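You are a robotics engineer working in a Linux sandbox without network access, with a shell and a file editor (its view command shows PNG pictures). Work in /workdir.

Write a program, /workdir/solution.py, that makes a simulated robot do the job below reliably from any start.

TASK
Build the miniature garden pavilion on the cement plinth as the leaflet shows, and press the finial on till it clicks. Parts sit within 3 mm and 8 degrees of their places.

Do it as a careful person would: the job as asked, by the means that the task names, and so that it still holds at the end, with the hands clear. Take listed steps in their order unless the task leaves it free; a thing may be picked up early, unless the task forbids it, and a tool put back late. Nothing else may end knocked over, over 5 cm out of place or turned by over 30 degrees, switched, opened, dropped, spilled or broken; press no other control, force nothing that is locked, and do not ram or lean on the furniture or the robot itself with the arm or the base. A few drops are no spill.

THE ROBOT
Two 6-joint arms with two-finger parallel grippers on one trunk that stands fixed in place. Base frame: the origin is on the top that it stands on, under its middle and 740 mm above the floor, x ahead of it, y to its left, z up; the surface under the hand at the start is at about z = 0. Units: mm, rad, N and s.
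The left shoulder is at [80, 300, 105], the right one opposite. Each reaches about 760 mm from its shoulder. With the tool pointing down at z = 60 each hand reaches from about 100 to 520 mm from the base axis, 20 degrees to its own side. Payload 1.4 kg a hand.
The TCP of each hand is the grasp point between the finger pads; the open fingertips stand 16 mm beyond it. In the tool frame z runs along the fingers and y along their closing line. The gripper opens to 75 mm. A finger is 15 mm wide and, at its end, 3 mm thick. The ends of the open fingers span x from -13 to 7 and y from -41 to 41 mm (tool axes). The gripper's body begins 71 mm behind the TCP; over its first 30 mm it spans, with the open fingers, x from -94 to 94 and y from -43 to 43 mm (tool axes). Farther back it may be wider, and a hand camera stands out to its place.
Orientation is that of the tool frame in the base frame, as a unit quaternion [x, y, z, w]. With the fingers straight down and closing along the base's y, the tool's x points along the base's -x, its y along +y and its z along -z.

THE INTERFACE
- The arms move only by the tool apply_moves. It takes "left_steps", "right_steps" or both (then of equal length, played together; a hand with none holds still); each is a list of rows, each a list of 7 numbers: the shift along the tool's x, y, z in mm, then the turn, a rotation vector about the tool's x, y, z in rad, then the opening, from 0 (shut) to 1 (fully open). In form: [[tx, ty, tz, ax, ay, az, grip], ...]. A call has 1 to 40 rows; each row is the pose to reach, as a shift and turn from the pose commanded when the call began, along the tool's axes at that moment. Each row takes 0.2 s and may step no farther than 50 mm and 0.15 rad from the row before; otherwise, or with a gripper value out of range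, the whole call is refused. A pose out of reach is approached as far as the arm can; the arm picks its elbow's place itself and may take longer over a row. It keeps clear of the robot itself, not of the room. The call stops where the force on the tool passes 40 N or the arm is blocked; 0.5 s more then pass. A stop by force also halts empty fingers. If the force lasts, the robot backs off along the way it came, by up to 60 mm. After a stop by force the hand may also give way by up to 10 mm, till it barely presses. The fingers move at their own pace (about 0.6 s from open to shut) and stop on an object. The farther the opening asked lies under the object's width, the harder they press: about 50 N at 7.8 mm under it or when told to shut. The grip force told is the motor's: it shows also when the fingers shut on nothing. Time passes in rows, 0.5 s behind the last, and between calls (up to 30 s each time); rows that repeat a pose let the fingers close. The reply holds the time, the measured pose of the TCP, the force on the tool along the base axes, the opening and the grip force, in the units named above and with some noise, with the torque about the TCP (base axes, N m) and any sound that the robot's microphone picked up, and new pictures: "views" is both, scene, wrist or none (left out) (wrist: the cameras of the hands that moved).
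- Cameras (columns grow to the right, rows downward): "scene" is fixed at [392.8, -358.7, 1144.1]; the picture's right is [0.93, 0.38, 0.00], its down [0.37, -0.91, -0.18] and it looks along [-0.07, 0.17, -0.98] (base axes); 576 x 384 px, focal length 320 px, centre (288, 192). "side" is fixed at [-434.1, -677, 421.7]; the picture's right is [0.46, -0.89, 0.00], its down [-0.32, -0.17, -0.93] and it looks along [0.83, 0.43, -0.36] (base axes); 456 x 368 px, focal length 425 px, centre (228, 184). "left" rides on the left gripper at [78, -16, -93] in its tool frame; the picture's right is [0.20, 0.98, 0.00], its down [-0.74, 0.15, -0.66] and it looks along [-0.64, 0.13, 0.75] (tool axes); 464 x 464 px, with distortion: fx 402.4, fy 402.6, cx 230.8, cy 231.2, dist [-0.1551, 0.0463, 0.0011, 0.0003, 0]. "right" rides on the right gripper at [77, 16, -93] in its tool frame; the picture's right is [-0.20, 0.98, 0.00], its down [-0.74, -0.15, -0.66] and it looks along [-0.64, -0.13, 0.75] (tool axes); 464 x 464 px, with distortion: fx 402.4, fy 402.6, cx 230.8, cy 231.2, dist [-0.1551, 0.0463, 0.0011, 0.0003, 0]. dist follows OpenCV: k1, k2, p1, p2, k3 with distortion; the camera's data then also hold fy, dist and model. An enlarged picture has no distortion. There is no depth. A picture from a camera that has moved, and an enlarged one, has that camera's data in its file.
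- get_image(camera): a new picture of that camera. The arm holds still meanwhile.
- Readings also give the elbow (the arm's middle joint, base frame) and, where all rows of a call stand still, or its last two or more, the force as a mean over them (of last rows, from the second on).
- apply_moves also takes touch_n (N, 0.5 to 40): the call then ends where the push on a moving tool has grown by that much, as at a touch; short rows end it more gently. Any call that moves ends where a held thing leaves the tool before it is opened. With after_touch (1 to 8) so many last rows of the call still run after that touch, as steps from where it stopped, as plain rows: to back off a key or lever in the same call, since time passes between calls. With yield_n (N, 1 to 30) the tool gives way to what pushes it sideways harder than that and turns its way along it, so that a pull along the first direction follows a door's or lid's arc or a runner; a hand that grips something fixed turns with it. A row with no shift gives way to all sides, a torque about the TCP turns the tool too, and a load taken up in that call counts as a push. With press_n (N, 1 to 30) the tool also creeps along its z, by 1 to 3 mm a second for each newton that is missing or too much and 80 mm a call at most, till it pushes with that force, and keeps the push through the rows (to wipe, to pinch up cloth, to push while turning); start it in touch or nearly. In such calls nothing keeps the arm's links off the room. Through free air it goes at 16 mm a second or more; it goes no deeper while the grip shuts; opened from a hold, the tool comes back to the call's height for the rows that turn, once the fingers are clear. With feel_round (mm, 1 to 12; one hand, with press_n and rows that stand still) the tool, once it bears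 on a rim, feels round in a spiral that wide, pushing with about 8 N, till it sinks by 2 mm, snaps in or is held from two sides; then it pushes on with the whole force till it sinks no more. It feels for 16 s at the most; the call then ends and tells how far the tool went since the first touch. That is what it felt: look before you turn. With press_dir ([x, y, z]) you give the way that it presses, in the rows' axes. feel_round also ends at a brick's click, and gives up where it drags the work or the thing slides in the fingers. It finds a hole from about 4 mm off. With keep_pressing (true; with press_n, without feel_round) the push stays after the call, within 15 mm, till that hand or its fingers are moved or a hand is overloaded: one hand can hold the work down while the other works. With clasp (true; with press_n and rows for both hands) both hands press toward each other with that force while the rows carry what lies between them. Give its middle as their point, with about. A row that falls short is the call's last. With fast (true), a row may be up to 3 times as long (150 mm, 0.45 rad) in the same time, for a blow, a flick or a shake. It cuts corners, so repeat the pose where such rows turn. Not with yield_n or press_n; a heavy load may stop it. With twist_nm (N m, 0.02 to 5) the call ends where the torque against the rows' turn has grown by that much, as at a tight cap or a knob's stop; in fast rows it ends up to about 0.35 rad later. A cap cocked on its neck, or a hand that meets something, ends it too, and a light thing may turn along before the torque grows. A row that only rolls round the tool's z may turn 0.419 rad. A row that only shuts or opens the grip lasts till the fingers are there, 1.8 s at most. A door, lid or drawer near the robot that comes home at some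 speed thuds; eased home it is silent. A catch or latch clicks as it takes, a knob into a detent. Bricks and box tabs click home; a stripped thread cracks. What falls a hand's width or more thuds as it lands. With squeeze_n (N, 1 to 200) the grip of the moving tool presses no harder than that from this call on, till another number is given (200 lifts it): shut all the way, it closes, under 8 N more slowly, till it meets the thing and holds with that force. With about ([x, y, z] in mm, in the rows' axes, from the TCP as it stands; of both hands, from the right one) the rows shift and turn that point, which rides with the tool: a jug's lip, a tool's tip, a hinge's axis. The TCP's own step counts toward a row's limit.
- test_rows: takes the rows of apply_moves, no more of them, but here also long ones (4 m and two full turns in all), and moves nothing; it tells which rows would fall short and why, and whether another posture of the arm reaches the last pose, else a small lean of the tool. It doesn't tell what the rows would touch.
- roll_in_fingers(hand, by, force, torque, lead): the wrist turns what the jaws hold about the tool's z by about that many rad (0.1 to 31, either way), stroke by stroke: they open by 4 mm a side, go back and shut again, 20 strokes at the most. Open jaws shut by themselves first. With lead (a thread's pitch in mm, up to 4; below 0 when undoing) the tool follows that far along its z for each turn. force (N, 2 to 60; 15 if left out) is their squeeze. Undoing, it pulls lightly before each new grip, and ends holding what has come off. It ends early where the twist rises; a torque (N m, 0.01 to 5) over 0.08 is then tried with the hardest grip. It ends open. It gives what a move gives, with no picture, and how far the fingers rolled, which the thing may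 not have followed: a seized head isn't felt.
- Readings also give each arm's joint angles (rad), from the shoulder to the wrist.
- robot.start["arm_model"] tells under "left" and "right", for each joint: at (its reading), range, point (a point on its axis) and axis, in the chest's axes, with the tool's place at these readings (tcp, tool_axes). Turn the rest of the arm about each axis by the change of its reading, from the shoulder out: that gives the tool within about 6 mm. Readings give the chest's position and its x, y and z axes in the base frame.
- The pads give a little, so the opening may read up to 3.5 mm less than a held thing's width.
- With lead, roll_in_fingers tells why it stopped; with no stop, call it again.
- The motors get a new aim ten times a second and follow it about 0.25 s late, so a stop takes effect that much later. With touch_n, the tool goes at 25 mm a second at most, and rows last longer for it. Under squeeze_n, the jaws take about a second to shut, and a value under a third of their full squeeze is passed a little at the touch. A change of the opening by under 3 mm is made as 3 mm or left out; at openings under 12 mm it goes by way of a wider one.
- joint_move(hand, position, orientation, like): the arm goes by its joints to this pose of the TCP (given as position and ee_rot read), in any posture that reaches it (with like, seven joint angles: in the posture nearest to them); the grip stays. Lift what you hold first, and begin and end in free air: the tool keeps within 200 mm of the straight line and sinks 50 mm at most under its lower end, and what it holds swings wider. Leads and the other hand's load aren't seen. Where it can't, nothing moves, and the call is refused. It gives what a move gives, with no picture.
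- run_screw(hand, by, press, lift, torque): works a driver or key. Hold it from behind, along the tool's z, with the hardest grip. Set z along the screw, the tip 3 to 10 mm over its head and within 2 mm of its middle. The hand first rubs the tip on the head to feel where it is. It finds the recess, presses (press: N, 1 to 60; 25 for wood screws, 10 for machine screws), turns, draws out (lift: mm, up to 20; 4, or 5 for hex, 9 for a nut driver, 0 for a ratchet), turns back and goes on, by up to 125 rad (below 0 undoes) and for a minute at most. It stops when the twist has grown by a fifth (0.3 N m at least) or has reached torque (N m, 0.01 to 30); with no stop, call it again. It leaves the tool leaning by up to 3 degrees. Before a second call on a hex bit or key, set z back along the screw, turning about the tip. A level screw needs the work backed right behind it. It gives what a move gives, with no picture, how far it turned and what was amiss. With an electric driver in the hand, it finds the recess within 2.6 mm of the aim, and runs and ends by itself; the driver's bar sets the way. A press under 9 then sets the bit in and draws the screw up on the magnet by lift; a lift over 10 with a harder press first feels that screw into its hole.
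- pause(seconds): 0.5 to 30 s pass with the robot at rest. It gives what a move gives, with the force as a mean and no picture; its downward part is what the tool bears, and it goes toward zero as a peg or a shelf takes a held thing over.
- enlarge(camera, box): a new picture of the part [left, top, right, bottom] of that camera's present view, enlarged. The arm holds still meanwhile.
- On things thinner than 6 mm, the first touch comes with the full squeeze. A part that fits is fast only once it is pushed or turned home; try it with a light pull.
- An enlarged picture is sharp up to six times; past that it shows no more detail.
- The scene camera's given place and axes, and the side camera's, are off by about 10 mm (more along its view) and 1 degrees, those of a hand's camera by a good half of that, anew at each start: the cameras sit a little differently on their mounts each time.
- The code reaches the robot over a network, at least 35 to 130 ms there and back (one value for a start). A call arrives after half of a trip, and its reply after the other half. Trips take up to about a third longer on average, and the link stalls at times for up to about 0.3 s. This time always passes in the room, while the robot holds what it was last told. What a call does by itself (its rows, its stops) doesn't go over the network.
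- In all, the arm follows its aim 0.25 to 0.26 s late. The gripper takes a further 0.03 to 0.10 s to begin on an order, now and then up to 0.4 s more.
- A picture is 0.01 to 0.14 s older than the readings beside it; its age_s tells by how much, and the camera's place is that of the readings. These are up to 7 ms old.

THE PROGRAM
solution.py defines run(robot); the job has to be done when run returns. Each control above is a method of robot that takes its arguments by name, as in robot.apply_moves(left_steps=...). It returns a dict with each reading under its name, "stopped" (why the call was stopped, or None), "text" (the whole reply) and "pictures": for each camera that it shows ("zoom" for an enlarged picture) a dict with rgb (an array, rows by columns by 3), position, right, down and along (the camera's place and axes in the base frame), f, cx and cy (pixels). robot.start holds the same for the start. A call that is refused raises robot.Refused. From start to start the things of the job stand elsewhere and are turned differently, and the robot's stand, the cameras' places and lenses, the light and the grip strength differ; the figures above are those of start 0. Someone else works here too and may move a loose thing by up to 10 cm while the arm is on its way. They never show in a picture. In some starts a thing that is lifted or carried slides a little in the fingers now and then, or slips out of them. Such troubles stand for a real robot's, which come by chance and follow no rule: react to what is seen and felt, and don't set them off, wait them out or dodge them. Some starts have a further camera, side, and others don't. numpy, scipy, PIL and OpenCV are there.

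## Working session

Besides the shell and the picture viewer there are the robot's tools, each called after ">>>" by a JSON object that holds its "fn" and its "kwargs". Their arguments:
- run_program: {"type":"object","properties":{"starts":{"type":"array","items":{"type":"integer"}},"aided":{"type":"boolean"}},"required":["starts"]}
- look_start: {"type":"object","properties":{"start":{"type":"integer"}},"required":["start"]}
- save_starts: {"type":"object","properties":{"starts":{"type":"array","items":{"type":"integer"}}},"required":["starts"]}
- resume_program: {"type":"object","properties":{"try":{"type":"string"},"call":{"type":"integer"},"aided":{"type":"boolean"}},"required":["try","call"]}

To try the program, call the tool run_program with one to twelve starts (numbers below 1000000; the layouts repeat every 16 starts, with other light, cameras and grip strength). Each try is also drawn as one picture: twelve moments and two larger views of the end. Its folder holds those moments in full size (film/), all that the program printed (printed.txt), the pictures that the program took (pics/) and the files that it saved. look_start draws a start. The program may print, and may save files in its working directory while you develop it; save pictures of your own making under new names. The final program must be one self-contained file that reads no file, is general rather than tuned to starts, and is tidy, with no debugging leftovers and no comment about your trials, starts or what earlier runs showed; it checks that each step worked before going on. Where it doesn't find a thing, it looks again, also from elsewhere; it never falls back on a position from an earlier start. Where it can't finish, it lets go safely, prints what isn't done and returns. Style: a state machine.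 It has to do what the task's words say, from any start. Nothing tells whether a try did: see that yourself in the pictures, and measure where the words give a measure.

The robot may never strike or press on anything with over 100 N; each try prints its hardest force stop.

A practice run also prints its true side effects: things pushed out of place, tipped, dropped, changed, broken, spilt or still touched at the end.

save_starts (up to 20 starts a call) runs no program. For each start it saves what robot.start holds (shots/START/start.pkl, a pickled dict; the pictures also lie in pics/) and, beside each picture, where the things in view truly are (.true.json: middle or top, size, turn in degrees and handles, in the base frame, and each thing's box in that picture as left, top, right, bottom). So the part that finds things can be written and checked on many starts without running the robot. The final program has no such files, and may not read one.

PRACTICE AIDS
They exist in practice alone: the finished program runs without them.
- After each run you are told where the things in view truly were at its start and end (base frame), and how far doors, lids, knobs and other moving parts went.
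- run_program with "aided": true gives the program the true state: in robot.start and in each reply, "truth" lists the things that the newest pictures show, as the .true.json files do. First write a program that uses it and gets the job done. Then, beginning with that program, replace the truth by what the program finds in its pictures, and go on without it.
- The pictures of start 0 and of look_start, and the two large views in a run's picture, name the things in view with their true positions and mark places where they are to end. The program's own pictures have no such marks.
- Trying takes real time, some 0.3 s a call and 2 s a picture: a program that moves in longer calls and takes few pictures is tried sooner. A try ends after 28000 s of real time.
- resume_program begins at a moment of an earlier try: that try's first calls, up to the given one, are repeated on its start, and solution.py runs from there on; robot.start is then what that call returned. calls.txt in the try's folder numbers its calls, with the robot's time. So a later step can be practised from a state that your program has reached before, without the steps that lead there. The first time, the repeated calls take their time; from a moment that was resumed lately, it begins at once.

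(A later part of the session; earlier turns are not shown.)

```bash
cd /workdir && cat src/80_job.py
```

```text
# ----------------------------------------------------------------------------
# The job, as a state machine: each state is a method that returns the next one.
# ----------------------------------------------------------------------------

class Lost(Trouble):
    """A thing is not where it was believed to be."""


class Aim:
    """Where a part's foot is to be set, against the middle of its seat as the pictures show it. Each miss tells
    how the foot drifts on its way down, and makes it less likely that the seat truly lies where the foot has landed."""
    CATCH = 1.0

    def __init__(self, doubt):
        random = np.random.default_rng(0)
        self.seats = random.multivariate_normal(np.zeros(2), doubt, 900) * random.uniform(0.7, 1.6, (900, 1))
        self.odds, self.drifts, self.offset = np.ones(900), [], np.zeros(2)

    def missed(self, landing):
        self.drifts.append(np.clip(landing - self.offset, -1.5, 1.5))
        self.odds[np.linalg.norm(self.seats - self.offset - self.drifts[-1], axis=1) < self.CATCH] *= 0.15
        best = self.seats[((distance_matrix(self.seats, self.seats) < self.CATCH) @ self.odds).argmax()]
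        self.offset = best - np.sum(self.drifts, 0) / (len(self.drifts) + 1)


class Job:
    MOST_TRIES, MOST_MISSES = 14, 7
    HOVER, PLUNGE = 3.0, 5.0
    DIP = np.eye(6)[SHOULDER]

    def __init__(self, robot):
        self.robot, self.world = robot, World(robot)
        self.place = self.errand = self.aim = self.watcher = self.origin = self.stand = None
        self.calibrated, self.shunned, self.tries, self.plinth_set = [], [], 0, False

    def run(self):
        state = self.fold_arms
        while state:
            try:
                state = state()
            except (Trouble, self.robot.Refused) as trouble:
                print(f"{state.__name__}: {trouble}")
                self.tries += 1
                state = self.recover if self.tries < self.MOST_TRIES + 6 else self.report

    # -- moves and looks that the states share --------------------------------

    def find_way(self, arm, goal):
        """Takes an arm, with what it holds, through free air to a posture; returns whether there was a way."""
        path = route(arm, self.world.room(arm, now=True), goal) if np.isfinite(goal).all() else None
        if path is not None:
            arm.move(path)
            arm.anchor()
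        return path is not None

    def go(self, arm, goal):
        if not self.find_way(arm, goal):
            raise Trouble(f"there is no free way for the {arm.side} arm")

    def tour(self, arm, point, nearest, farthest, count):
        """Takes a hand's camera to one place after another from which it sees a point, and yields at each."""
        for q in viewpoints(arm, self.world.room(arm, now=True), point, nearest, farthest, count):
            if self.find_way(arm, q):
                yield q

    def send_home(self, arm):
        """Folds an arm away; if the other one is in its way, that one goes first."""
        if np.abs(arm.q - arm.HOME).max() > 4 * DEG and not self.find_way(arm, arm.HOME):
            self.go(self.world.other(arm), arm.HOME)
            self.go(arm, arm.HOME)

    def make_way_for(self, arm):
        self.watcher = None
        self.send_home(self.world.other(arm))

    def fold_away(self):
        """Sends both arms home, the one that only watched first."""
        for arm in sorted(self.world.arms, key=lambda arm: arm is not self.watcher):
            self.send_home(arm)
        self.watcher = None

    def rise(self, arm, straight):
        path = rising(arm, arm.tool.T, straight)
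        path = path[np.isfinite(path).all(1)]
        arm.move(path if len(path) else [arm.q - np.eye(6)[SHOULDER] * 8 * DEG], 9, 0)

    def look(self, arm, *things, **ball):
        """Takes a picture and checks these things in it, after what they stand in. Returns what it says of the last."""
        world = self.world
        self.view = arm.picture(**ball)
        supports = [support for support in (world.rack, world.plinth) if any(thing.parent is support for thing in things)]
        self.seen = {thing: world.observe(thing, self.view) for thing in dict.fromkeys(supports + list(things))}
        return self.seen[things[-1]]

    def open_places(self):
        filled = [part.place for part in self.world.parts]
        return next((left for step in LEAFLET_STEPS if (left := [place for place in step if place not in filled])), [])

    # -- finding things ---------------------------------------------------------

    def fold_arms(self):
        for arm in self.world.arms:
            arm.move([arm.q - np.eye(6)[SHOULDER] * 50 * DEG, arm.HOME])
            arm.jump(arm.HOME)
        self.world.overview = View(self.robot.get_image(camera="scene")["pictures"]["scene"], self.world.scene)
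        return self.survey

    def survey(self):
        """Looks over the table with the scene camera, with the arms out of its way in one posture after another."""
        world, self.errand = self.world, None
        grid = level_grid(*(world.top() + [[100, 30], [-50, -30]]), 25, 20).reshape(-1, 3)
        unseen = np.ones(len(grid))
        self.fold_away()
        for _ in range(4):
            hidden = np.zeros(len(grid), bool)
            for arm in world.arms:
                hidden |= self.stand_aside(arm, grid, unseen)
            unseen *= np.where(hidden, 1, 0.05)
            world.overview = world.scene_view()
            world.review(world.overview)
            if world.find_missing(world.overview):
                return self.choose
        return self.sweep

    def stand_aside(self, arm, grid, weights):
        """Moves an arm to where it hides least of the weighted grid from the scene camera; returns what it hides."""
        postures = arm.HOME + np.random.default_rng(0).uniform([-90, -15, -50, -20, 0, 0], [90, 50, 25, 110, 0, 0], (400, 6)) * DEG
        balls = arm.balls(postures)
        fit = (balls[:, 7:, 2] > 250).all(1) & (balls[:, 15:, 2] > 370).all(1) & (balls[..., 1] * -arm.camera_side > 130).all(1)
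        fit &= np.isfinite(arm.chain.strain(postures)) & (self.world.room(arm, now=True).cost(arm, postures, FULL_GAP, arm.load()) == 0)
        options = [(Balls(each, 60).hides(grid, self.world.scene.T[:3, 3]), q) for each, q in zip(balls[fit], postures[fit])]
        hidden, q = min(options, key=lambda option: option[0] @ weights, default=(weights < 0, arm.HOME))
        self.go(arm, q)
        return hidden

    def sweep(self):
        """Looks over the table with the hands' cameras for what the scene camera did not show."""
        world = self.world
        for point in level_grid(*(world.top() + [[200, 130], [0, 0]]), 210, 0).reshape(-1, 3):
            arm = min(world.arms, key=lambda arm: length(point - arm.chain.base))
            self.make_way_for(arm)
            for _ in self.tour(arm, point, 380, 450, 1):
                if world.find_missing(arm.picture()):
                    return self.choose
        print("Not found:", ", ".join(thing.kind.name for thing in world.things if not thing.known))
        self.tries += 3
        return self.choose

    def calibrate(self):
        """Learns how the errand's arm stands off its readings, by looking at large things from several sides."""
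        arm, world = self.errand.arm, self.world
        self.make_way_for(arm)
        marks = sorted((thing for thing in world.things[1:5] if thing.known), key=lambda thing: length(thing.middle - arm.chain.base))
        verdicts = {}
        for mark, count, opening in (marks[0], 4, FULL_GAP), (marks[1], 3, 40):
            arm.grip(opening)
            for _ in self.tour(arm, mark.middle, 250, 350, count):
                view = arm.picture()
                world.observe_fingers(arm, view)
                for thing in [mark] + [other for other in marks if other is not mark]:
                    if (seen := world.observe(thing, view)) is not None:
                        verdicts[thing] = seen
        if np.sqrt(np.trace(arm.tool.covariance(marks[0])[:3, :3])) > 4:
            raise Lost(f"the {arm.side} camera does not find the {marks[0].kind.name}")
        self.calibrated.append(arm)
        return self.choose if all(verdicts.values()) else self.survey

    # -- setting the plinth ---------------------------------------------------------

    def judge_plinth(self):
        """Plans the next pull, as long as the plinth stands where a panel could not be put in."""
        world, here = self.world, self.world.plinth.T @ PLINTH_MIDDLE
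        if self.tries < self.MOST_TRIES - 5 and panel_costs(world, [here])[0] > (14 if self.origin is None else 10.5):
            if self.origin is None:
                self.origin, self.stand = here, better_stand(world)
            self.errand = plan_pull(world, self.origin, self.stand)
        if self.errand is None:
            self.plinth_set, self.tries = True, 0
            return self.choose
        return self.hook if self.errand.arm in self.calibrated else self.calibrate

    def hook(self):
        """Brings the shut fingers over a socket of the plinth."""
        arm, plinth, pick = self.errand.arm, self.errand.part, self.errand.pick
        self.make_way_for(arm)
        arm.grip(0)
        self.go(arm, rising(arm, plinth.T @ pick, 4)[-1])
        if self.look(arm, plinth) is False:
            raise Lost("the plinth is not where it was")
        arm.move(rising(arm, plinth.T @ pick, 4)[::-1], 8, 3)
        self.line_up()
        return self.pull

    def pull(self):
        """Dips the fingertips into the socket and draws the plinth along."""
        arm, plinth, way = self.errand.arm, self.errand.part, self.errand.way
        arm.move(arm.solve(shifted(plinth.T @ self.errand.pick, -Z * np.array([[4], [7], [10]]))), 3, 3)
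        start, far = arm.tool.T, length(way) + PULL_PLAY
        for along in np.minimum(np.arange(6, far + 24, 6), far):
            if arm.strive(arm.solve(shifted(start, unit(way) * along))):
                break
        arm.relax()
        middle = dragged(plinth.T @ PLINTH_MIDDLE, self.errand.socket, way)[-1]
        self.world.lay(plinth, middle @ inverse(PLINTH_MIDDLE), 3 + length(way) / 5, 2 + length(way) / 10)
        self.rise(arm, 12)
        if not self.look(arm, plinth):
            raise Lost("the plinth is not where it was drawn to")
        return self.choose

    # -- taking a part ----------------------------------------------------------------

    def choose(self):
        """Plans the next errand."""
        world, places = self.world, self.open_places()
        self.errand, self.tries = None, self.tries + 1
        if not places or self.tries > self.MOST_TRIES:
            return self.put_away
        parts = [part for part in world.parts if part.kind in [place.kind for place in places] and part.known and not part.place]
        if not (parts and world.plinth.known and world.loaded):
            return self.survey
        if places[0].kind is POST and not self.plinth_set:
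            return self.judge_plinth
        if self.place not in places:
            self.place, self.shunned = hardest_first(world, places), []
        parts = [part for part in parts if part.kind is self.place.kind]
        parts = [part for part in parts if world.held(part)] or [part for part in parts if part.parent is world.plinth] or parts
        if not parts:
            return self.survey
        if self.place.kind is FINIAL and world.sits(parts[0], self.place):
            self.errand = plan_press(world, self.place, parts[0], self.shunned)
        else:
            self.errand = plan(world, self.place, parts, self.shunned)
        if self.errand is None:
            raise Trouble(f"neither hand can bring the {self.place.kind.name} to its place")
        if self.errand.arm.held:
            return self.bring if self.errand.place else self.set_down
        return self.pick if self.errand.arm in self.calibrated else self.calibrate

    def pick(self):
        """Brings the open hand over the part and makes sure that it is still there."""
        errand, world = self.errand, self.world
        arm, part = errand.arm, errand.part
        self.make_way_for(arm)
        arm.grip(min(errand.grasp.width + PICK_PLAY, FULL_GAP))
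        planned = part.T
        self.go(arm, rising(arm, planned @ errand.pick, part.sunk + 4)[-1])
        seen = self.look(arm, part)
        if not seen and self.tries < 4 and world.observe(world.plinth, self.view) is False:
            raise Lost("the plinth is not where it was")
        if part.parent is None and (not seen or part.kind in (STEP, FINIAL)):
            rest = min(part.kind.rests, key=lambda rest: abs(lean_of(rest) - lean_of(planned)))
            seen = world.find(part, self.view, [rest], either_way=True)
        if not seen:
            if self.seen.get(part.parent) is not False:
                world.lose(part)
            raise Lost(f"the {part.kind.name} is not where it was")
        found = nearest_equal(part.kind, part.T, planned)
        errand.pick = inverse(part.T) @ found @ errand.pick
        moved = gap(planned @ errand.grasp.T, found @ errand.grasp.T)
        return self.choose if length(moved[:3]) > 12 or length(moved[3:]) > 12 * DEG else self.reach

    def pad_offset(self):
        """How far the pads stand from where they are to pinch the part."""
        errand = self.errand
        return gap(errand.part.T @ errand.pick @ pose(p=PAD), errand.arm.tool.T @ pose(p=PAD))

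    def line_up(self):
        """Looks and corrects till the fingers stand where they are to."""
        arm, part = self.errand.arm, self.errand.part
        for attempt in range(8):
            if self.look(arm, part) is False:
                raise Lost(f"the {part.kind.name} is not at the fingers")
            if (np.abs(self.pad_offset()) < np.r_[1.2, 1.4, 1.2, np.ones(3) * DEG] * (1 + attempt / 6)).all():
                return
            arm.run_up(arm.solve(part.T @ self.errand.pick))
        raise Trouble(f"the fingers do not come to the {part.kind.name}")

    def reach(self):
        """Lowers the open fingers around the part."""
        arm, part, pick = self.errand.arm, self.errand.part, self.errand.pick
        arm.move(rising(arm, part.T @ pick, part.sunk + 4)[:-4:-1], 10)
        if self.look(arm, part) is False:
            raise Lost(f"the {part.kind.name} is not under the fingers")
        arm.move(rising(arm, shifted(part.T @ pick, Z), part.sunk + 4)[-4::-1], 7, 4)
        self.line_up()
        return self.grasp

    def grasp(self):
        """Shuts the fingers, and lifts the part if they have met it."""
        arm, part, grasp = self.errand.arm, self.errand.part, self.errand.grasp
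        arm.relax()
        arm.grip(0)
        if not grasp.width - 3.5 < arm.gap < grasp.width + 2:
            raise Trouble(f"the fingers shut to {arm.gap:.1f} mm on the {part.kind.name}")
        if part.parent is not None:
            part.parent.loosen(on_top(part.parent.T, 1.5, 1, 0.01))
        local = inverse(nudge(grasp.T @ pose(p=PAD), self.pad_offset() * [1, 0, 1, 0, 1, 0]) @ pose(p=-PAD))
        part.reset(arm.tool, local, about_pads(local, spread((1.0, 0.25, 0.8), (0.5, 0.8, 0.5))))
        arm.held, part.fallen, part.astray = part, (), False
        if grasp in BULB_GRASPS:
            return self.press
        self.rise(arm, part.sunk + 4)
        self.check_hold()
        return self.bring if self.errand.place else self.set_down

    def check_hold(self, *others):
        """Makes sure that the hand still holds its part, and sees how it sits in the fingers and against the others."""
        arm, part = self.errand.arm, self.errand.part
        if arm.gap < self.errand.grasp.width / 2:
            raise Lost(f"the {part.kind.name} is no longer in the fingers")
        self.look(arm, *others, part)

    def let_go(self, straight):
        arm = self.errand.arm
        arm.relax()
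        arm.held.hang_on(None)
        arm.held = None
        arm.grip(min(self.errand.grasp.width + PUT_PLAY, FULL_GAP))
        self.rise(arm, straight)

    def set_down(self):
        """Sets the part on the table top, to be taken anew."""
        arm, part, target = self.errand.arm, self.errand.part, self.errand.put
        self.go(arm, rising(arm, target @ inverse(part.local), 4)[-1])
        self.check_hold()
        path = rising(arm, target @ inverse(part.local), 4)
        arm.move(np.vstack([path[::-1], arm.solve(shifted(target, -2.5 * Z) @ inverse(part.local))]), 6, 4)
        self.let_go(4)
        self.world.lay(part, part.T, 3, 6)
        self.look(arm, part)
        return self.choose

    # -- putting a part in ----------------------------------------------------------

    def over_rim(self, height):
        """The part's pose at this height over where it first meets its seat."""
        errand = self.errand
        seat = nearest_equal(errand.part.kind, self.world.seat(errand.place), errand.put)
        return shifted(seat, Z * (errand.place.depth + height))

    def height(self):
        return self.errand.part.T[2, 3] - self.over_rim(0)[2, 3]

    def lever(self):
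        """How far the part sinks for each radian of the shoulder."""
        return length((self.errand.part.T[:3, 3] - self.errand.arm.chain.base)[:2]) - 20

    def seat_things(self):
        """The plinth, the parts that make the errand's seat, and its part."""
        world, errand = self.world, self.errand
        return [world.plinth, *(part for part in world.parts if part.place and part.kind is errand.place.on), errand.part]

    def watch(self):
        """Looks at the part and its seat with the other hand's camera; returns what it says of the part."""
        place = self.errand.place
        rim = carry(self.world.seat(place), Z * place.depth / 2)
        return self.watcher and self.look(self.watcher, *self.seat_things(), point=rim, radius=place.kind.shape.radius + 55)

    def look_at_seat(self):
        self.watch()
        self.check_hold(*self.seat_things()[:-1])

    def bring(self):
        """Carries the part to just over its seat."""
        arm, part = self.errand.arm, self.errand.part
        self.make_way_for(arm)
        self.go(arm, rising(arm, self.over_rim(5) @ inverse(part.local), 5)[-1])
        self.look_at_seat()
        if self.seen[self.world.plinth] is False and not any(self.seen[thing] for thing in self.seen if thing is not part):
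            raise Lost("the plinth is not where it was")
        arm.move(rising(arm, self.over_rim(5) @ inverse(part.local), 5)[:-4:-1], 10)
        self.look_at_seat()
        return self.post_watcher

    def post_watcher(self):
        """Brings the other hand's camera to where it sees the part and its seat from the side."""
        world, arm = self.world, self.errand.arm
        idle = world.other(arm)
        for posture in islice(world.side_views(arm, self.seat_things()), 3):
            self.watcher = idle
            if idle.opening < FULL_GAP:
                idle.grip(FULL_GAP)
            self.go(idle, posture)
            if self.look(idle, world.plinth, point=world.plinth.middle, radius=210) and self.watch():
                break
        self.check_hold(*self.seat_things()[:-1])
        ray = unit((self.errand.part.middle - arm.camera.T[:3, 3])[:2])
        self.aim = Aim(0.4 * np.eye(2) + (0.4 if self.watcher else 3) * np.outer(ray, ray))
        return self.hover

    def foot_miss(self, T):
        """How far to the side of its seat the part's foot is at its worst corner, if the part has the pose T."""
        corners = self.errand.part.shape.corners
        foot = corners[corners[:, 2] < 3]
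        return np.linalg.norm((carry(T, foot) - carry(self.over_rim(0), foot))[:, :2], axis=1).max()

    def is_guided(self):
        """Whether the part is below the rim of its seat and in line with it."""
        part = self.errand.part
        return self.height() < -2.5 and self.foot_miss(part.T) < 4 and lean_of(inverse(self.over_rim(0)) @ part.T) < 5 * DEG

    def hover(self):
        """Lines the part up so that a dip of the shoulder alone lands it in its seat."""
        arm, part, aside, held_up = self.errand.arm, self.errand.part, np.r_[self.aim.offset, 0], 0
        for attempt in range(10):
            goal = arm.solve(shifted(self.over_rim(0), aside) @ inverse(part.local)) - self.DIP * self.HOVER / self.lever()
            arm.run_up(goal)
            held_up = held_up + 1 if arm.tool.T[2, 3] > arm.tool_at(goal)[2, 3] + 3 else 0
            self.look_at_seat()
            if held_up == 3:
                return self.withdraw
            landing = arm.tool_at(arm.q + self.DIP * self.height() / self.lever()) @ part.local
            if self.foot_miss(shifted(landing, -aside)) < 0.7 + 0.12 * attempt and not held_up:
                break
        return self.dip

    def dip(self):
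        """Lowers the part by the shoulder, and leans on it lightly if it stays on the rim."""
        arm, part = self.errand.arm, self.errand.part
        arm.play(np.linspace(arm.aim, arm.aim + self.DIP * (self.height() + self.PLUNGE) / self.lever(), 7)[1:])
        for _ in range(3):
            if 2.5 > self.height() > -3.5:
                arm.play([arm.aim + arm.lean(part.middle, -2.5 * Z)] * 3)
        self.look_at_seat()
        return self.sink if self.is_guided() else self.withdraw

    def withdraw(self):
        """Lifts the part off its seat for another attempt."""
        arm, part = self.errand.arm, self.errand.part
        if self.world.clicked:
            return self.release
        self.aim.missed((part.T - self.over_rim(0))[:2, 3])
        arm.relax()
        column = shifted(part.T, Z * np.linspace(0, max(12 - self.height(), 6), 8)[1:, None])
        arm.move(arm.solve(column @ inverse(part.local)), 4)
        arm.anchor()
        arm.forget_lag()
        if len(self.aim.drifts) == self.MOST_MISSES:
            raise Trouble(f"the {part.kind.name} does not go into its place")
        self.look_at_seat()
        return self.hover

    def sink(self):
        """Lowers the part, which its seat now guides; down a long groove, it looks on the way."""
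        arm, part = self.errand.arm, self.errand.part
        depth = self.errand.place.depth - self.errand.drop
        for goal in [stop for stop in (18, 45) if stop < depth - 8] + [depth + 2, depth + 6]:
            heights = np.linspace(self.height(), -goal, int(abs(self.height() + goal) / 8) + 3)[1:]
            arm.move(arm.solve(np.array([self.over_rim(height) for height in heights]) @ inverse(part.local)), 3, 3)
            self.look_at_seat()
            if self.height() < 2 - depth or not self.is_guided():
                break
        if self.height() > -0.6 * depth or not self.is_guided():
            return self.withdraw
        return self.press if part.kind is FINIAL and 0 <= self.errand.grasp.tilt <= 70 else self.release

    def press(self):
        """Presses the finial down ever harder, without letting it stray, till it clicks."""
        arm, point = self.errand.arm, self.errand.part.middle
        arm.relax()
        start, aim = arm.q, arm.aim
        J = arm.chain.jacobian(start + arm.joints.offsets, point)
        for force in np.arange(2, 50, 2):
            if self.world.clicked or length(arm.reply[arm.side + "_contact_force"]) > 32:
                break
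            if arm.play(np.linspace(arm.aim, aim + arm.lean(point, -force * Z), 4)[1:]):
                break
            aim = aim - 0.6 * np.linalg.solve(J, J @ (arm.q - start) * [1, 1, 0, 1, 1, 1])
        return self.release

    def release(self):
        world, part, place = self.world, self.errand.part, self.errand.place
        seat = self.over_rim(-place.depth)
        self.let_go(place.depth + 5 - self.errand.drop)
        part.reset(world.plinth, inverse(world.plinth.T) @ seat, spread((0.7, 0.7, 1), 1.2))
        part.sunk = place.depth
        world.plinth.loosen(on_top(world.plinth.T, 0.7, 0.4, 0.01))
        return self.check

    def check(self):
        """Sees whether the part that was just let go sits in its place."""
        world, arm, part, place = self.world, self.errand.arm, self.errand.part, self.errand.place
        seen, tour = bool(self.watch()), self.tour(arm, part.middle, 220, 320, 3)
        seen |= bool(self.look(arm, *self.seat_things()))
        while not (seen and world.sits(part, place)) and next(tour, None) is not None:
            seen |= bool(self.look(arm, *self.seat_things()))
        if not (seen or world.clicked):
            print(f"The {part.kind.name} is not to be seen in its place.")
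            world.let_fall(part, place)
            return self.trace
        if world.clicked or world.sits(part, place) and part.kind is not FINIAL:
            if part.kind is POST:
                part.reset(world.plinth, place.T, spread((0.35, 0.35, 0.2), (0.2, 0.2, 1.5)))
            part.reset(world.plinth, nearest_equal(part.kind, part.local, place.T), part.covariance(world.plinth))
            part.place, part.astray, self.tries = place, False, 0
            print(f"The {part.kind.name} is in its place.")
        else:
            self.shunned.append((arm, self.errand.grasp))
        return self.choose

    # -- when things go wrong, and the end -------------------------------------------

    def recover(self):
        """Lifts the hand clear, with its part if it still holds it, so that the work can be planned anew."""
        world, errand, dropped = self.world, self.errand, False
        if errand:
            arm, part = errand.arm, errand.part
            if arm.held and (world.clicked or errand.grasp in BULB_GRASPS):
                return self.release
            arm.relax()
            if arm.held:
                arm.grip(0)
                dropped = arm.gap < errand.grasp.width / 2
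            elif errand.grasp and arm.gap < errand.grasp.width + PUT_PLAY:
                arm.grip(min(errand.grasp.width + PUT_PLAY, FULL_GAP))
            if dropped:
                arm.held = None
                world.let_fall(part, errand.place)
            elif errand.grasp:
                self.shunned.append((arm, errand.grasp))
            column = arm.solve(shifted(arm.tool.T, Z * np.arange(0, 130, 5)[:, None]))
            column = column[np.isfinite(column).all(1)]
            self.rise(arm, 5 * (world.room(arm).measure(arm, column, arm.opening, arm.load())[0] == 0).sum() + 1)
            arm.anchor()
        return self.put_away if self.tries >= self.MOST_TRIES else self.trace if dropped else self.survey

    def trace(self):
        """Looks from several sides for a part that has left the fingers, around where it fell."""
        world, arm, part, place = self.world, self.errand.arm, self.errand.part, self.errand.place
        self.make_way_for(arm)
        arm.grip(FULL_GAP)
        for _ in self.tour(arm, part.middle, 260, 360, 4):
            self.look(arm, world.plinth, world.rack)
            if not part.known or world.observe(part, self.view) is False:
                world.find(part, self.view, part.kind.rests)
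        return self.survey if not part.known else self.check if place and world.sits(part, place) else self.choose

    def put_away(self):
        """Sets down what a hand still holds, and folds the arms away."""
        world = self.world
        for arm in world.arms:
            if arm.held:
                self.errand = plan_set_down(world, arm.held)
                if self.errand:
                    return self.set_down
        self.fold_away()
        return self.report

    def report(self):
        filled = [part.place for part in self.world.parts]
        missing = [place.kind.name for step in LEAFLET_STEPS for place in step if place not in filled]
        print("Not put in place: " + ", ".join(missing) if missing else "The pavilion is built, and the finial has clicked on.")


def run(robot):
    Job(robot).run()
```

```bash
cd /workdir && cat src/60_world.py
```

```text
# ----------------------------------------------------------------------------
# The things on the table: keeping track of them, and finding them anew.
# ----------------------------------------------------------------------------

def level_grid(low, high, cell, z):
    return np.stack(np.meshgrid(np.arange(low[0], high[0], cell), np.arange(low[1], high[1], cell), z, indexing="ij"), -1)[:, :, 0]


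def on_top(T, shift, degrees, play=0.1):
    """The covariance of a pose T that is unsure along the top, and by play against it."""
    return in_axes(T[:3, :3], spread((shift, shift, play), (play, play, degrees)))


def about_pads(T, covariance):
    """A covariance given at the finger pads along the tool's axes, for a thing with the pose T in the tool."""
    A = adjoint(inverse(T) @ pose(p=PAD))
    return A @ covariance @ A.T


class World:
    REACH = np.array([(-100.0, -900.0), (900.0, 900.0)])
    MAST = Shape().block(circle(40, n=12), 0, 900).block(circle(62, n=12), 0, 45)
    ARM_BASE = Shape().block(square(90, -20), 0, 110).block(rectangle(80, 210, -35), 0, 12)

    def __init__(self, robot):
        self.robot, self.belief, self.sounds = robot, Belief(), []
        self.arms = [Arm(robot, self.belief, side, self.sounds) for side in ("left", "right")]
        first = robot.start["pictures"]["scene"]
        self.scene = Camera(self.belief, None, told_pose(first), spread((7, 7, 13), 0.8), first)
        self.leaflet, self.plinth, self.rack = [Thing(self.belief, kind) for kind in (LEAFLET, PLINTH, RACK)]
        self.parts = [Thing(self.belief, place.kind) for step in LEAFLET_STEPS for place in step]
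        self.things = [self.leaflet, self.plinth, self.rack] + sorted(self.parts, key=lambda part: -part.shape.radius)
        self.fixtures = [(self.MAST, np.eye(4))] + [(self.ARM_BASE, flat_pose(*arm.chain.base[:2])) for arm in self.arms]
        self.overview, self.loaded = None, False

    @property
    def clicked(self):
        """Whether the finial was heard to click on, and not to pop off again."""
        return bool(self.sounds) and self.sounds[-1] != "pop"

    def held(self, thing):
        return any(arm.held is thing for arm in self.arms)

    def top(self):
        """The corners of the table top, as far as it shows or things stand on it."""
        if self.overview is None:
            return self.REACH
        grid = level_grid(*self.REACH, 10, 0)
        blue = cv2.morphologyEx(self.overview.at(self.overview.mask(TOP), grid), cv2.MORPH_OPEN, np.ones((7, 7))) > 0.5
        corners = [carry(thing.T, thing.shape.corners) for thing in self.things if thing.known]
        points = np.vstack([grid[blue], *corners, *(each - 100 * Y for each in corners)])
        return np.array([points.min(0)[:2], points.max(0)[:2]])

    def other(self, arm):
        return next(each for each in self.arms if each is not arm)

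    def room(self, arm, without=(), extra=(), now=False):
        """What this arm has to keep clear of, with the other one at home. Walls bound the top ahead and to the right.
        now: with both arms where they are, and free to leave from there."""
        bodies = [(thing.shape, thing.T) for thing in self.things if thing.known and not self.held(thing) and thing not in without]
        other, ((_, right), (far, left)) = self.other(arm), self.top()
        spheres = other.balls(other.q if now else other.HOME)
        if now and other.held:
            spheres = np.vstack([spheres, carry(other.held.T, other.held.shape.skin[:15])])
        room = Room(self.fixtures + bodies + list(extra), [(-380, right + 30), (far, left + 150)], spheres)
        if now:
            room.cramped = np.maximum(10 - room.measure(arm, arm.q, arm.opening, arm.load())[1], 0)
        return room

    def ground(self, points):
        """How high the top, or the plinth or the holder on it, is under these points."""
        heights = np.zeros(points.shape[:-1])
        for support in self.plinth, self.rack:
            local = carry(inverse(support.T), points)
            for corners in support.shape.solids * support.known:
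                inside = ((local > corners.min(0)) & (local < corners.max(0)))[..., :2].all(-1)
                heights = np.maximum(heights, inside * corners[:, 2].max())
        return heights

    def headroom(self, thing):
        return self.room(self.arms[0], without=[thing]).headroom(carry(thing.T, thing.shape.skin))

    def side_views(self, arm, things):
        """Postures in which the other hand's camera sees these things well and from another side than this arm's, the best first."""
        idle, point = self.other(arm), things[-1].middle
        covers = [(thing.shape, thing.T, -0.12) for thing in self.things if thing.known] + [(*cover, 2) for cover in arm.covers()]

        def merit(q):
            tool = idle.tool_at(q)
            camera, shown = tool @ idle.camera.local, 0
            for thing in things:
                skin = thing.shape.skin
                points = carry(thing.T, skin[skin[:, 2] < 45][:100] if thing is things[-1] else skin[:100])
                seen = carry(inverse(camera), points)
                hidden = [(np.abs(seen[:, :2]) > 0.6 * seen[:, 2:]).any(1)]
                for shape, T, halo in covers + [(gripper_shape(round(FULL_GAP)), tool, 5)]:
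                    hidden.append(shape.hides(carry(inverse(T), points), carry(inverse(T), camera[:3, 3]), halo))
                shown += np.sqrt(1 - np.any(hidden, 0).mean()) * (1 if thing is things[-1] else 1 / (len(things) - 1))
            ray = unit(camera[:3, 3] - point)
            return 6 * shown - length(camera[:3, 3] - point) / 300 - 1.5 * (ray @ unit(arm.camera.T[:3, 3] - point)) ** 2 - ray[2] ** 2

        room, usual = self.room(idle, now=True), self.room(idle, now=True)
        for room.apart in 185, 155, 130:
            postures = sorted(viewpoints(idle, room, point, 280, 700, 40, aslant=True), key=merit, reverse=True)
            yield from (q for q in postures[:6] if route(idle, usual, q) is not None)

    def seat(self, place):
        """A place's pose in the room, going by where the parts that hold it there have come to stand."""
        holders = [part for part in self.parts if part.place and part.kind is place.on
                   and length((part.place.T - place.T)[:2, 3]) < 75]
        if not holders:
            return self.plinth.T @ place.T
        marks = [(0, 0, 90)] if place.on is POST else at_height(CORNERS, place.T[2, 3] - holders[0].place.T[2, 3])
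        ideal = np.vstack([carry(part.place.T, marks) for part in holders])
        real = np.vstack([carry(part.local, marks) for part in holders])
        a, b = [(points - points.mean(0))[:, :2] @ [1, 1j] for points in (ideal, real)]
        middle = ideal.mean(0) + np.clip((real - ideal).mean(0), [-3, -3, -0.5], [3, 3, 1.2])
        fitted = flat_pose(*middle, np.angle(b @ a.conj())) @ flat_pose(*-ideal.mean(0))
        return self.plinth.T @ fitted @ place.T

    def sits(self, part, place):
        """Whether a part is down in its seat, which leaves it no play to the sides."""
        off = gap(nearest_equal(part.kind, self.seat(place), part.T), part.T)
        return part.known and length(off[:2]) < 4.5 and abs(off[2]) < (5 if part.kind is FINIAL else 2.7) and length(off[3:]) < 4.5 * DEG

    def sight(self, thing, view, covered=True):
        """The thing as it is expected in the view, with all that may hide it."""
        back, beside, before = inverse(view.camera.T), [], []
        for other in self.things * covered:
            in_line = Balls(other.middle[None], other.shape.radius).hides(thing.middle[None], view.camera.T[:3, 3], thing.shape.radius)
            if other is thing or not other.known or not in_line[0]:
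                continue
            if self.held(thing) or self.held(other):
                before.append((other.shape, back @ other.T, 0.5))
            else:
                beside.append((other.shape, inverse(thing.T) @ other.T, -0.12))
        for arm in self.arms:
            if view.camera is arm.camera:
                before.append((gripper_shape(round(arm.gap)), back @ arm.tool.T, 0.8))
            elif view.camera is self.scene:
                before.append((Balls(arm.balls(arm.q), 45), back, 0))
            elif thing is arm.held:
                beside += [(shape, inverse(thing.T) @ T, 1) for shape, T in arm.covers()]
            else:
                before += [(shape, back @ T, 2) for shape, T in arm.covers()]
        return Sight(view, thing.shape, back @ thing.T, thing.covariance(view.camera), beside, before)

    def take_in(self, frame, sight):
        noise = 0.08 + 0.22 * length(sight.T[:3, 3]) / min(sight.view.f, 900) + 4 * (frame is self.leaflet)
        floor = spread(noise, max(noise / sight.shape.radius / DEG, 0.06))
        same_spot = self.held(frame) and frame.parent is sight.view.camera.parent
        ray = (1 if same_spot else 0.25) * (sight.shape.middle - inverse(sight.T)[:3, 3]) / sight.shape.radius
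        floor[:3, :3] += np.outer(ray, ray)
        self.belief.learn(frame, sight.view.camera, sight.T, sight.information, sight.pull, floor)

    def doubts(self, thing, view):
        """How a thing may have been disturbed since it was last seen. Each entry: the covariance of that,
        the merit under which the expected pose is doubted, and the merit that another pose has to reach."""
        if self.held(thing):
            play, least = about_pads(thing.local, spread((4, 0.4, 4), (1.5, 7, 1.5))), 0.55 if thing.parent is view.camera.parent else 0.7
            return [(play, 0.8, least), (5 * play, 0.45, max(least, 0.62))]
        if thing.parent is None:
            return [(on_top(thing.T, 8, 5), 0.8, 0.55)]
        if thing.astray:
            return [(spread(3, (5, 5, 15)), 0.8, 0.55)]
        return [(spread((1, 1, 2.5), (2.5, 2.5, 1)), 0.55 if thing.parent is self.rack else 0.75, 0.55)]

    def observe(self, thing, view):
        """Learns from the view. True: the thing is there; False: it is not; None: the view can't tell."""
        sight, colour = self.sight(thing, view), thing.kind.colour
        if sight.sample() < 14:
            return None
        in_sight, added = sight.shares(colour)[0], spread(0, 0)
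        sight.search()
        there = sight.is_of(colour) or sight.merit > 0.47 and len(sight.points) > 80
        for play, enough, least in self.doubts(thing, view) if not thing.place or in_sight > 0.3 and thing.kind is not POST else ():
            if sight.merit < enough:
                wide = Sight(view, thing.shape, sight.expected, thing.covariance(view.camera) + play, sight.beside, sight.before).search()
                if wide.merit > max(sight.merit + 0.12, least) and wide.evidence > sight.evidence and wide.is_of(colour):
                    sight, added, there = wide, play, True
        if there:
            thing.loosen(added)
            self.take_in(thing, sight)
            return True
        return False if in_sight > 0.25 else None

    def observe_fingers(self, arm, view):
        """Learns how the camera sits on the hand."""
        sight = Sight(view, gripper_shape(round(arm.gap, 1)), inverse(arm.camera.local), arm.tool.covariance(arm.camera))
        if sight.search().merit > 0.5:
            self.take_in(arm.tool, sight)

    def spots(self, kind, view):
        """Where the view shows a patch of this kind's colour and size that nothing else accounts for."""
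        mask, back = view.mask(kind.colour).copy(), inverse(view.camera.T)
        taken = [carry(thing.T, thing.shape.corners) for thing in self.things
                 if thing.known and (thing is self.leaflet or thing.kind.colour.is_like(kind.colour))]
        taken += [carry(T, solid) for shape, T in self.fixtures for solid in shape.solids if solid[:, 2].max() < 200]
        disc = at_height(circle(52, n=12), 0) @ back[:3, :3]
        taken += [ball + disc for arm in self.arms if view.camera is not arm.camera for ball in arm.balls(arm.q)]
        for corners in taken:
            if (carry(back, corners)[:, 2] > 10).all():
                outline = cv2.convexHull(view.project(carry(back, corners)).astype(np.int32))
                cv2.polylines(cv2.fillConvexPoly(mask, outline, 0), [outline], True, 0, 4)
        cell = max(kind.shape.radius / 8, 2.5)
        grid = level_grid(*(self.top() + (0 if kind is LEAFLET else [[25], [-25]])), cell, min(kind.shape.middle[2], 15))
        grid[..., 2] += self.ground(grid)
        level, size = view.at(mask, grid), kind.shape.radius / cell
        score = np.subtract(*(cv2.GaussianBlur(level, (0, 0), size * k, borderType=cv2.BORDER_CONSTANT) for k in (0.65, 1.2)))
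        peaks = (score == cv2.dilate(score, np.ones((int(size) + 2,) * 2))) & (score > max(0.015, 0.2 * score.max()))
        return grid[peaks][np.argsort(-score[peaks])[:6]]

    def close_up(self, view, point, radius):
        """A sharper view of something that shows too small in the scene camera's."""
        seen = carry(inverse(view.camera.T), point)
        if view.camera is not self.scene or radius * view.f / seen[2] > 40:
            return view
        box = box_around(self.robot.start["pictures"]["scene"], seen, 0)
        return View(self.robot.enlarge(camera="scene", box=box)["pictures"]["zoom"], self.scene)

    def raised(self, thing, T):
        """Whether a part at T lies on the plinth or the holder, or against them."""
        return thing in self.parts and self.ground(carry(T, thing.shape.skin)).any()

    def trial(self, thing, view, T, covariance, count, draws):
        """Searches for a thing near the pose T; returns how sure it is to be there, and the sight."""
        thing.reset(None, T, covariance)
        sight = self.sight(thing, view).search(count, draws)
        in_sight, coloured = sight.shares(thing.kind.colour)
        apart = max(sight.apartness(thing.kind.colour) / 0.5, 0.85 * self.raised(thing, T))
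        return sight.merit * min(1, len(sight.points) / 25, in_sight / 0.5, coloured / 0.4, apart), sight

    def find(self, thing, whole, rests, either_way=False, least=0.5):
        """Searches all of a view for a thing that lies in one of these ways. First it tries where the thing may have
        fallen, and with either_way where it is believed to lie, as it is and turned end for end."""
        kind, radius = thing.kind, thing.shape.radius
        self.lose(thing)
        last, last_yaw = (thing.parent, thing.local, thing.covariance(thing.parent)), yaw_of(thing.T)
        believed = [thing.T, flat_pose(*thing.middle, np.pi) @ pose(p=-thing.middle) @ thing.T] * either_way
        tried = [self.trial(thing, whole, T, on_top(T, 5, 5, 1), 2, 40) for T in believed]
        tried += [self.trial(thing, self.close_up(whole, T[:3, 3], radius), T, spread(6, 8), 4, 120) for T in thing.fallen]
        spots = list(self.spots(kind, whole))
        for T in thing.fallen[-1:]:
            near = carry(T, kind.shape.middle) + at_height(np.vstack([(0, 0), circle(24, n=6), circle(46, n=11)]), 0)
            spots += [(x, y, z) for (x, y, _), z in zip(near, self.ground(near)) if z]
        for spot in map(np.array, spots):
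            if any(merit > 0.75 for merit, _ in tried):
                break
            view, guesses = self.close_up(whole, spot, radius), []
            for rest in rests:
                for yaw in kind.yaws(rest, last_yaw):
                    T = flat_pose(*spot[:2], self.ground(spot[None])[0], yaw) @ rest
                    thing.reset(None, T, on_top(T, 2 + radius / 5, 6))
                    guesses += [(score, view.camera.T @ T) for score, T in self.sight(thing, view, False).guesses(1)]
            for _, T in sorted(guesses, key=lambda each: -each[0])[:5]:
                tried.append(self.trial(thing, view, T, on_top(T, 2 + radius / 40, 5, 6 if self.raised(thing, T) else 1), 1, 12))
        merit, sight = max(tried, key=lambda each: each[0], default=(0, None))
        if merit <= least:
            thing.reset(*last)
            return False
        T = whole.camera.T @ sight.T
        if self.raised(thing, T):
            support = min(self.plinth, self.rack, key=lambda support: length(support.middle - T[:3, 3]))
            thing.reset(support, inverse(support.T) @ T, spread(4, 6))
            thing.known, thing.sunk = True, max(-self.headroom(thing), 0)
        else:
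            self.lay(thing, T, 100, 30)
        self.take_in(thing, sight)
        thing.astray = thing.parent is not None
        return True

    def lay(self, thing, T, shift, degrees):
        """Takes a thing to lie on the top, in the way that is nearest to T."""
        T, rest = max(((equal, rest) for equal in thing.kind.equals(T) for rest in thing.kind.rests), key=lambda pair: pair[0][2, :3] @ pair[1][2, :3])
        T = flat_pose(*carry(T, thing.shape.middle)[:2], 0, yaw_of(T @ inverse(rest))) @ rest
        thing.reset(None, T, on_top(T, shift, degrees, 0.1 if lean_of(rest) < 0.1 else 0.7))
        thing.known, thing.sunk = True, 0

    def lose(self, thing):
        thing.known, thing.place = False, None

    def let_fall(self, part, place):
        """Takes a part to have fallen from where it last was: straight down, or into its place if that was under it."""
        self.lose(part)
        below = shifted(part.T, -Z * max(self.headroom(part), 0))
        seats = [nearest_equal(part.kind, self.seat(place), below)] if place else []
        part.fallen = [seat for seat in seats if length((seat - below)[:2, 3]) < 15] + [below]
        part.reset(None, below, spread(6, 8))

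    def review(self, view):
        """Checks all that lies loose. The plinth and the holder, which may be covered, count as moved only if they show elsewhere."""
        for thing in self.things:
            if thing.known and thing.parent is None and self.observe(thing, view) is False:
                self.lose(thing)
                if thing in (self.plinth, self.rack):
                    self.find(thing, view, thing.kind.rests)
                    thing.known = True

    def find_missing(self, view):
        """Searches a view for all that is missing, first in the slot that it was last seen in; returns whether everything is known then."""
        for thing in self.things:
            if not thing.known and thing.parent is not None:
                thing.known = bool(self.observe(thing, view))
            if not thing.known and (self.loaded or thing.kind not in (POST, SCREEN, RAILING)):
                rests = thing.kind.rests[::-1] if thing.kind is FINIAL else thing.kind.rests
                self.find(thing, view, rests if thing.fallen else rests[:1])
                if not (thing.known or thing.fallen) and self.loaded and rests[1:]:
                    self.find(thing, view, rests[1:], least=0.5 if thing.kind is FINIAL else 0.65)
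                if thing is self.rack and thing.known and not self.loaded:
                    self.load_rack(view)
        return all(thing.known for thing in self.things)

    def load_rack(self, view):
        """Takes the posts and panels to stand in the holder, which is turned the way that shows them."""
        def redness(T):
            return sum(view.at(view.mask(RED), carry(T @ slot.T, POST.shape.skin)).mean() for slot in RACK_SLOTS if slot.kind is POST)

        T = max(RACK.equals(self.rack.T), key=redness)
        self.rack.reset(None, T, on_top(T, 20, 3))
        self.observe(self.rack, view)
        for slot in RACK_SLOTS:
            part = next(part for part in self.parts if part.kind is slot.kind and not part.known)
            part.reset(self.rack, slot.T, spread((0.6, 0.6, 0.3), (0.6, 0.6, 0.5)))
            part.known, part.sunk = True, slot.depth
        self.loaded = True

    def scene_view(self):
        """The scene camera's picture, enlarged piece by piece where it shows the table."""
        whole = self.robot.get_image(camera="scene")["pictures"]["scene"]
        view, tiles = View(whole, self.scene), []
        pixels = view.project(carry(inverse(self.scene.T), level_grid(*self.top(), 20, 30))).reshape(-1, 2)
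        step = view.size // 3
        for corner in np.unique(pixels[view.contains(pixels)] // step, axis=0) * step:
            box = np.r_[np.maximum(corner - 3, 0), np.minimum(corner + step + 3, view.size)]
            tiles.append(self.robot.enlarge(camera="scene", box=box.astype(int).tolist())["pictures"]["zoom"])
        return View(mosaic(whole, tiles, 3), self.scene)
```

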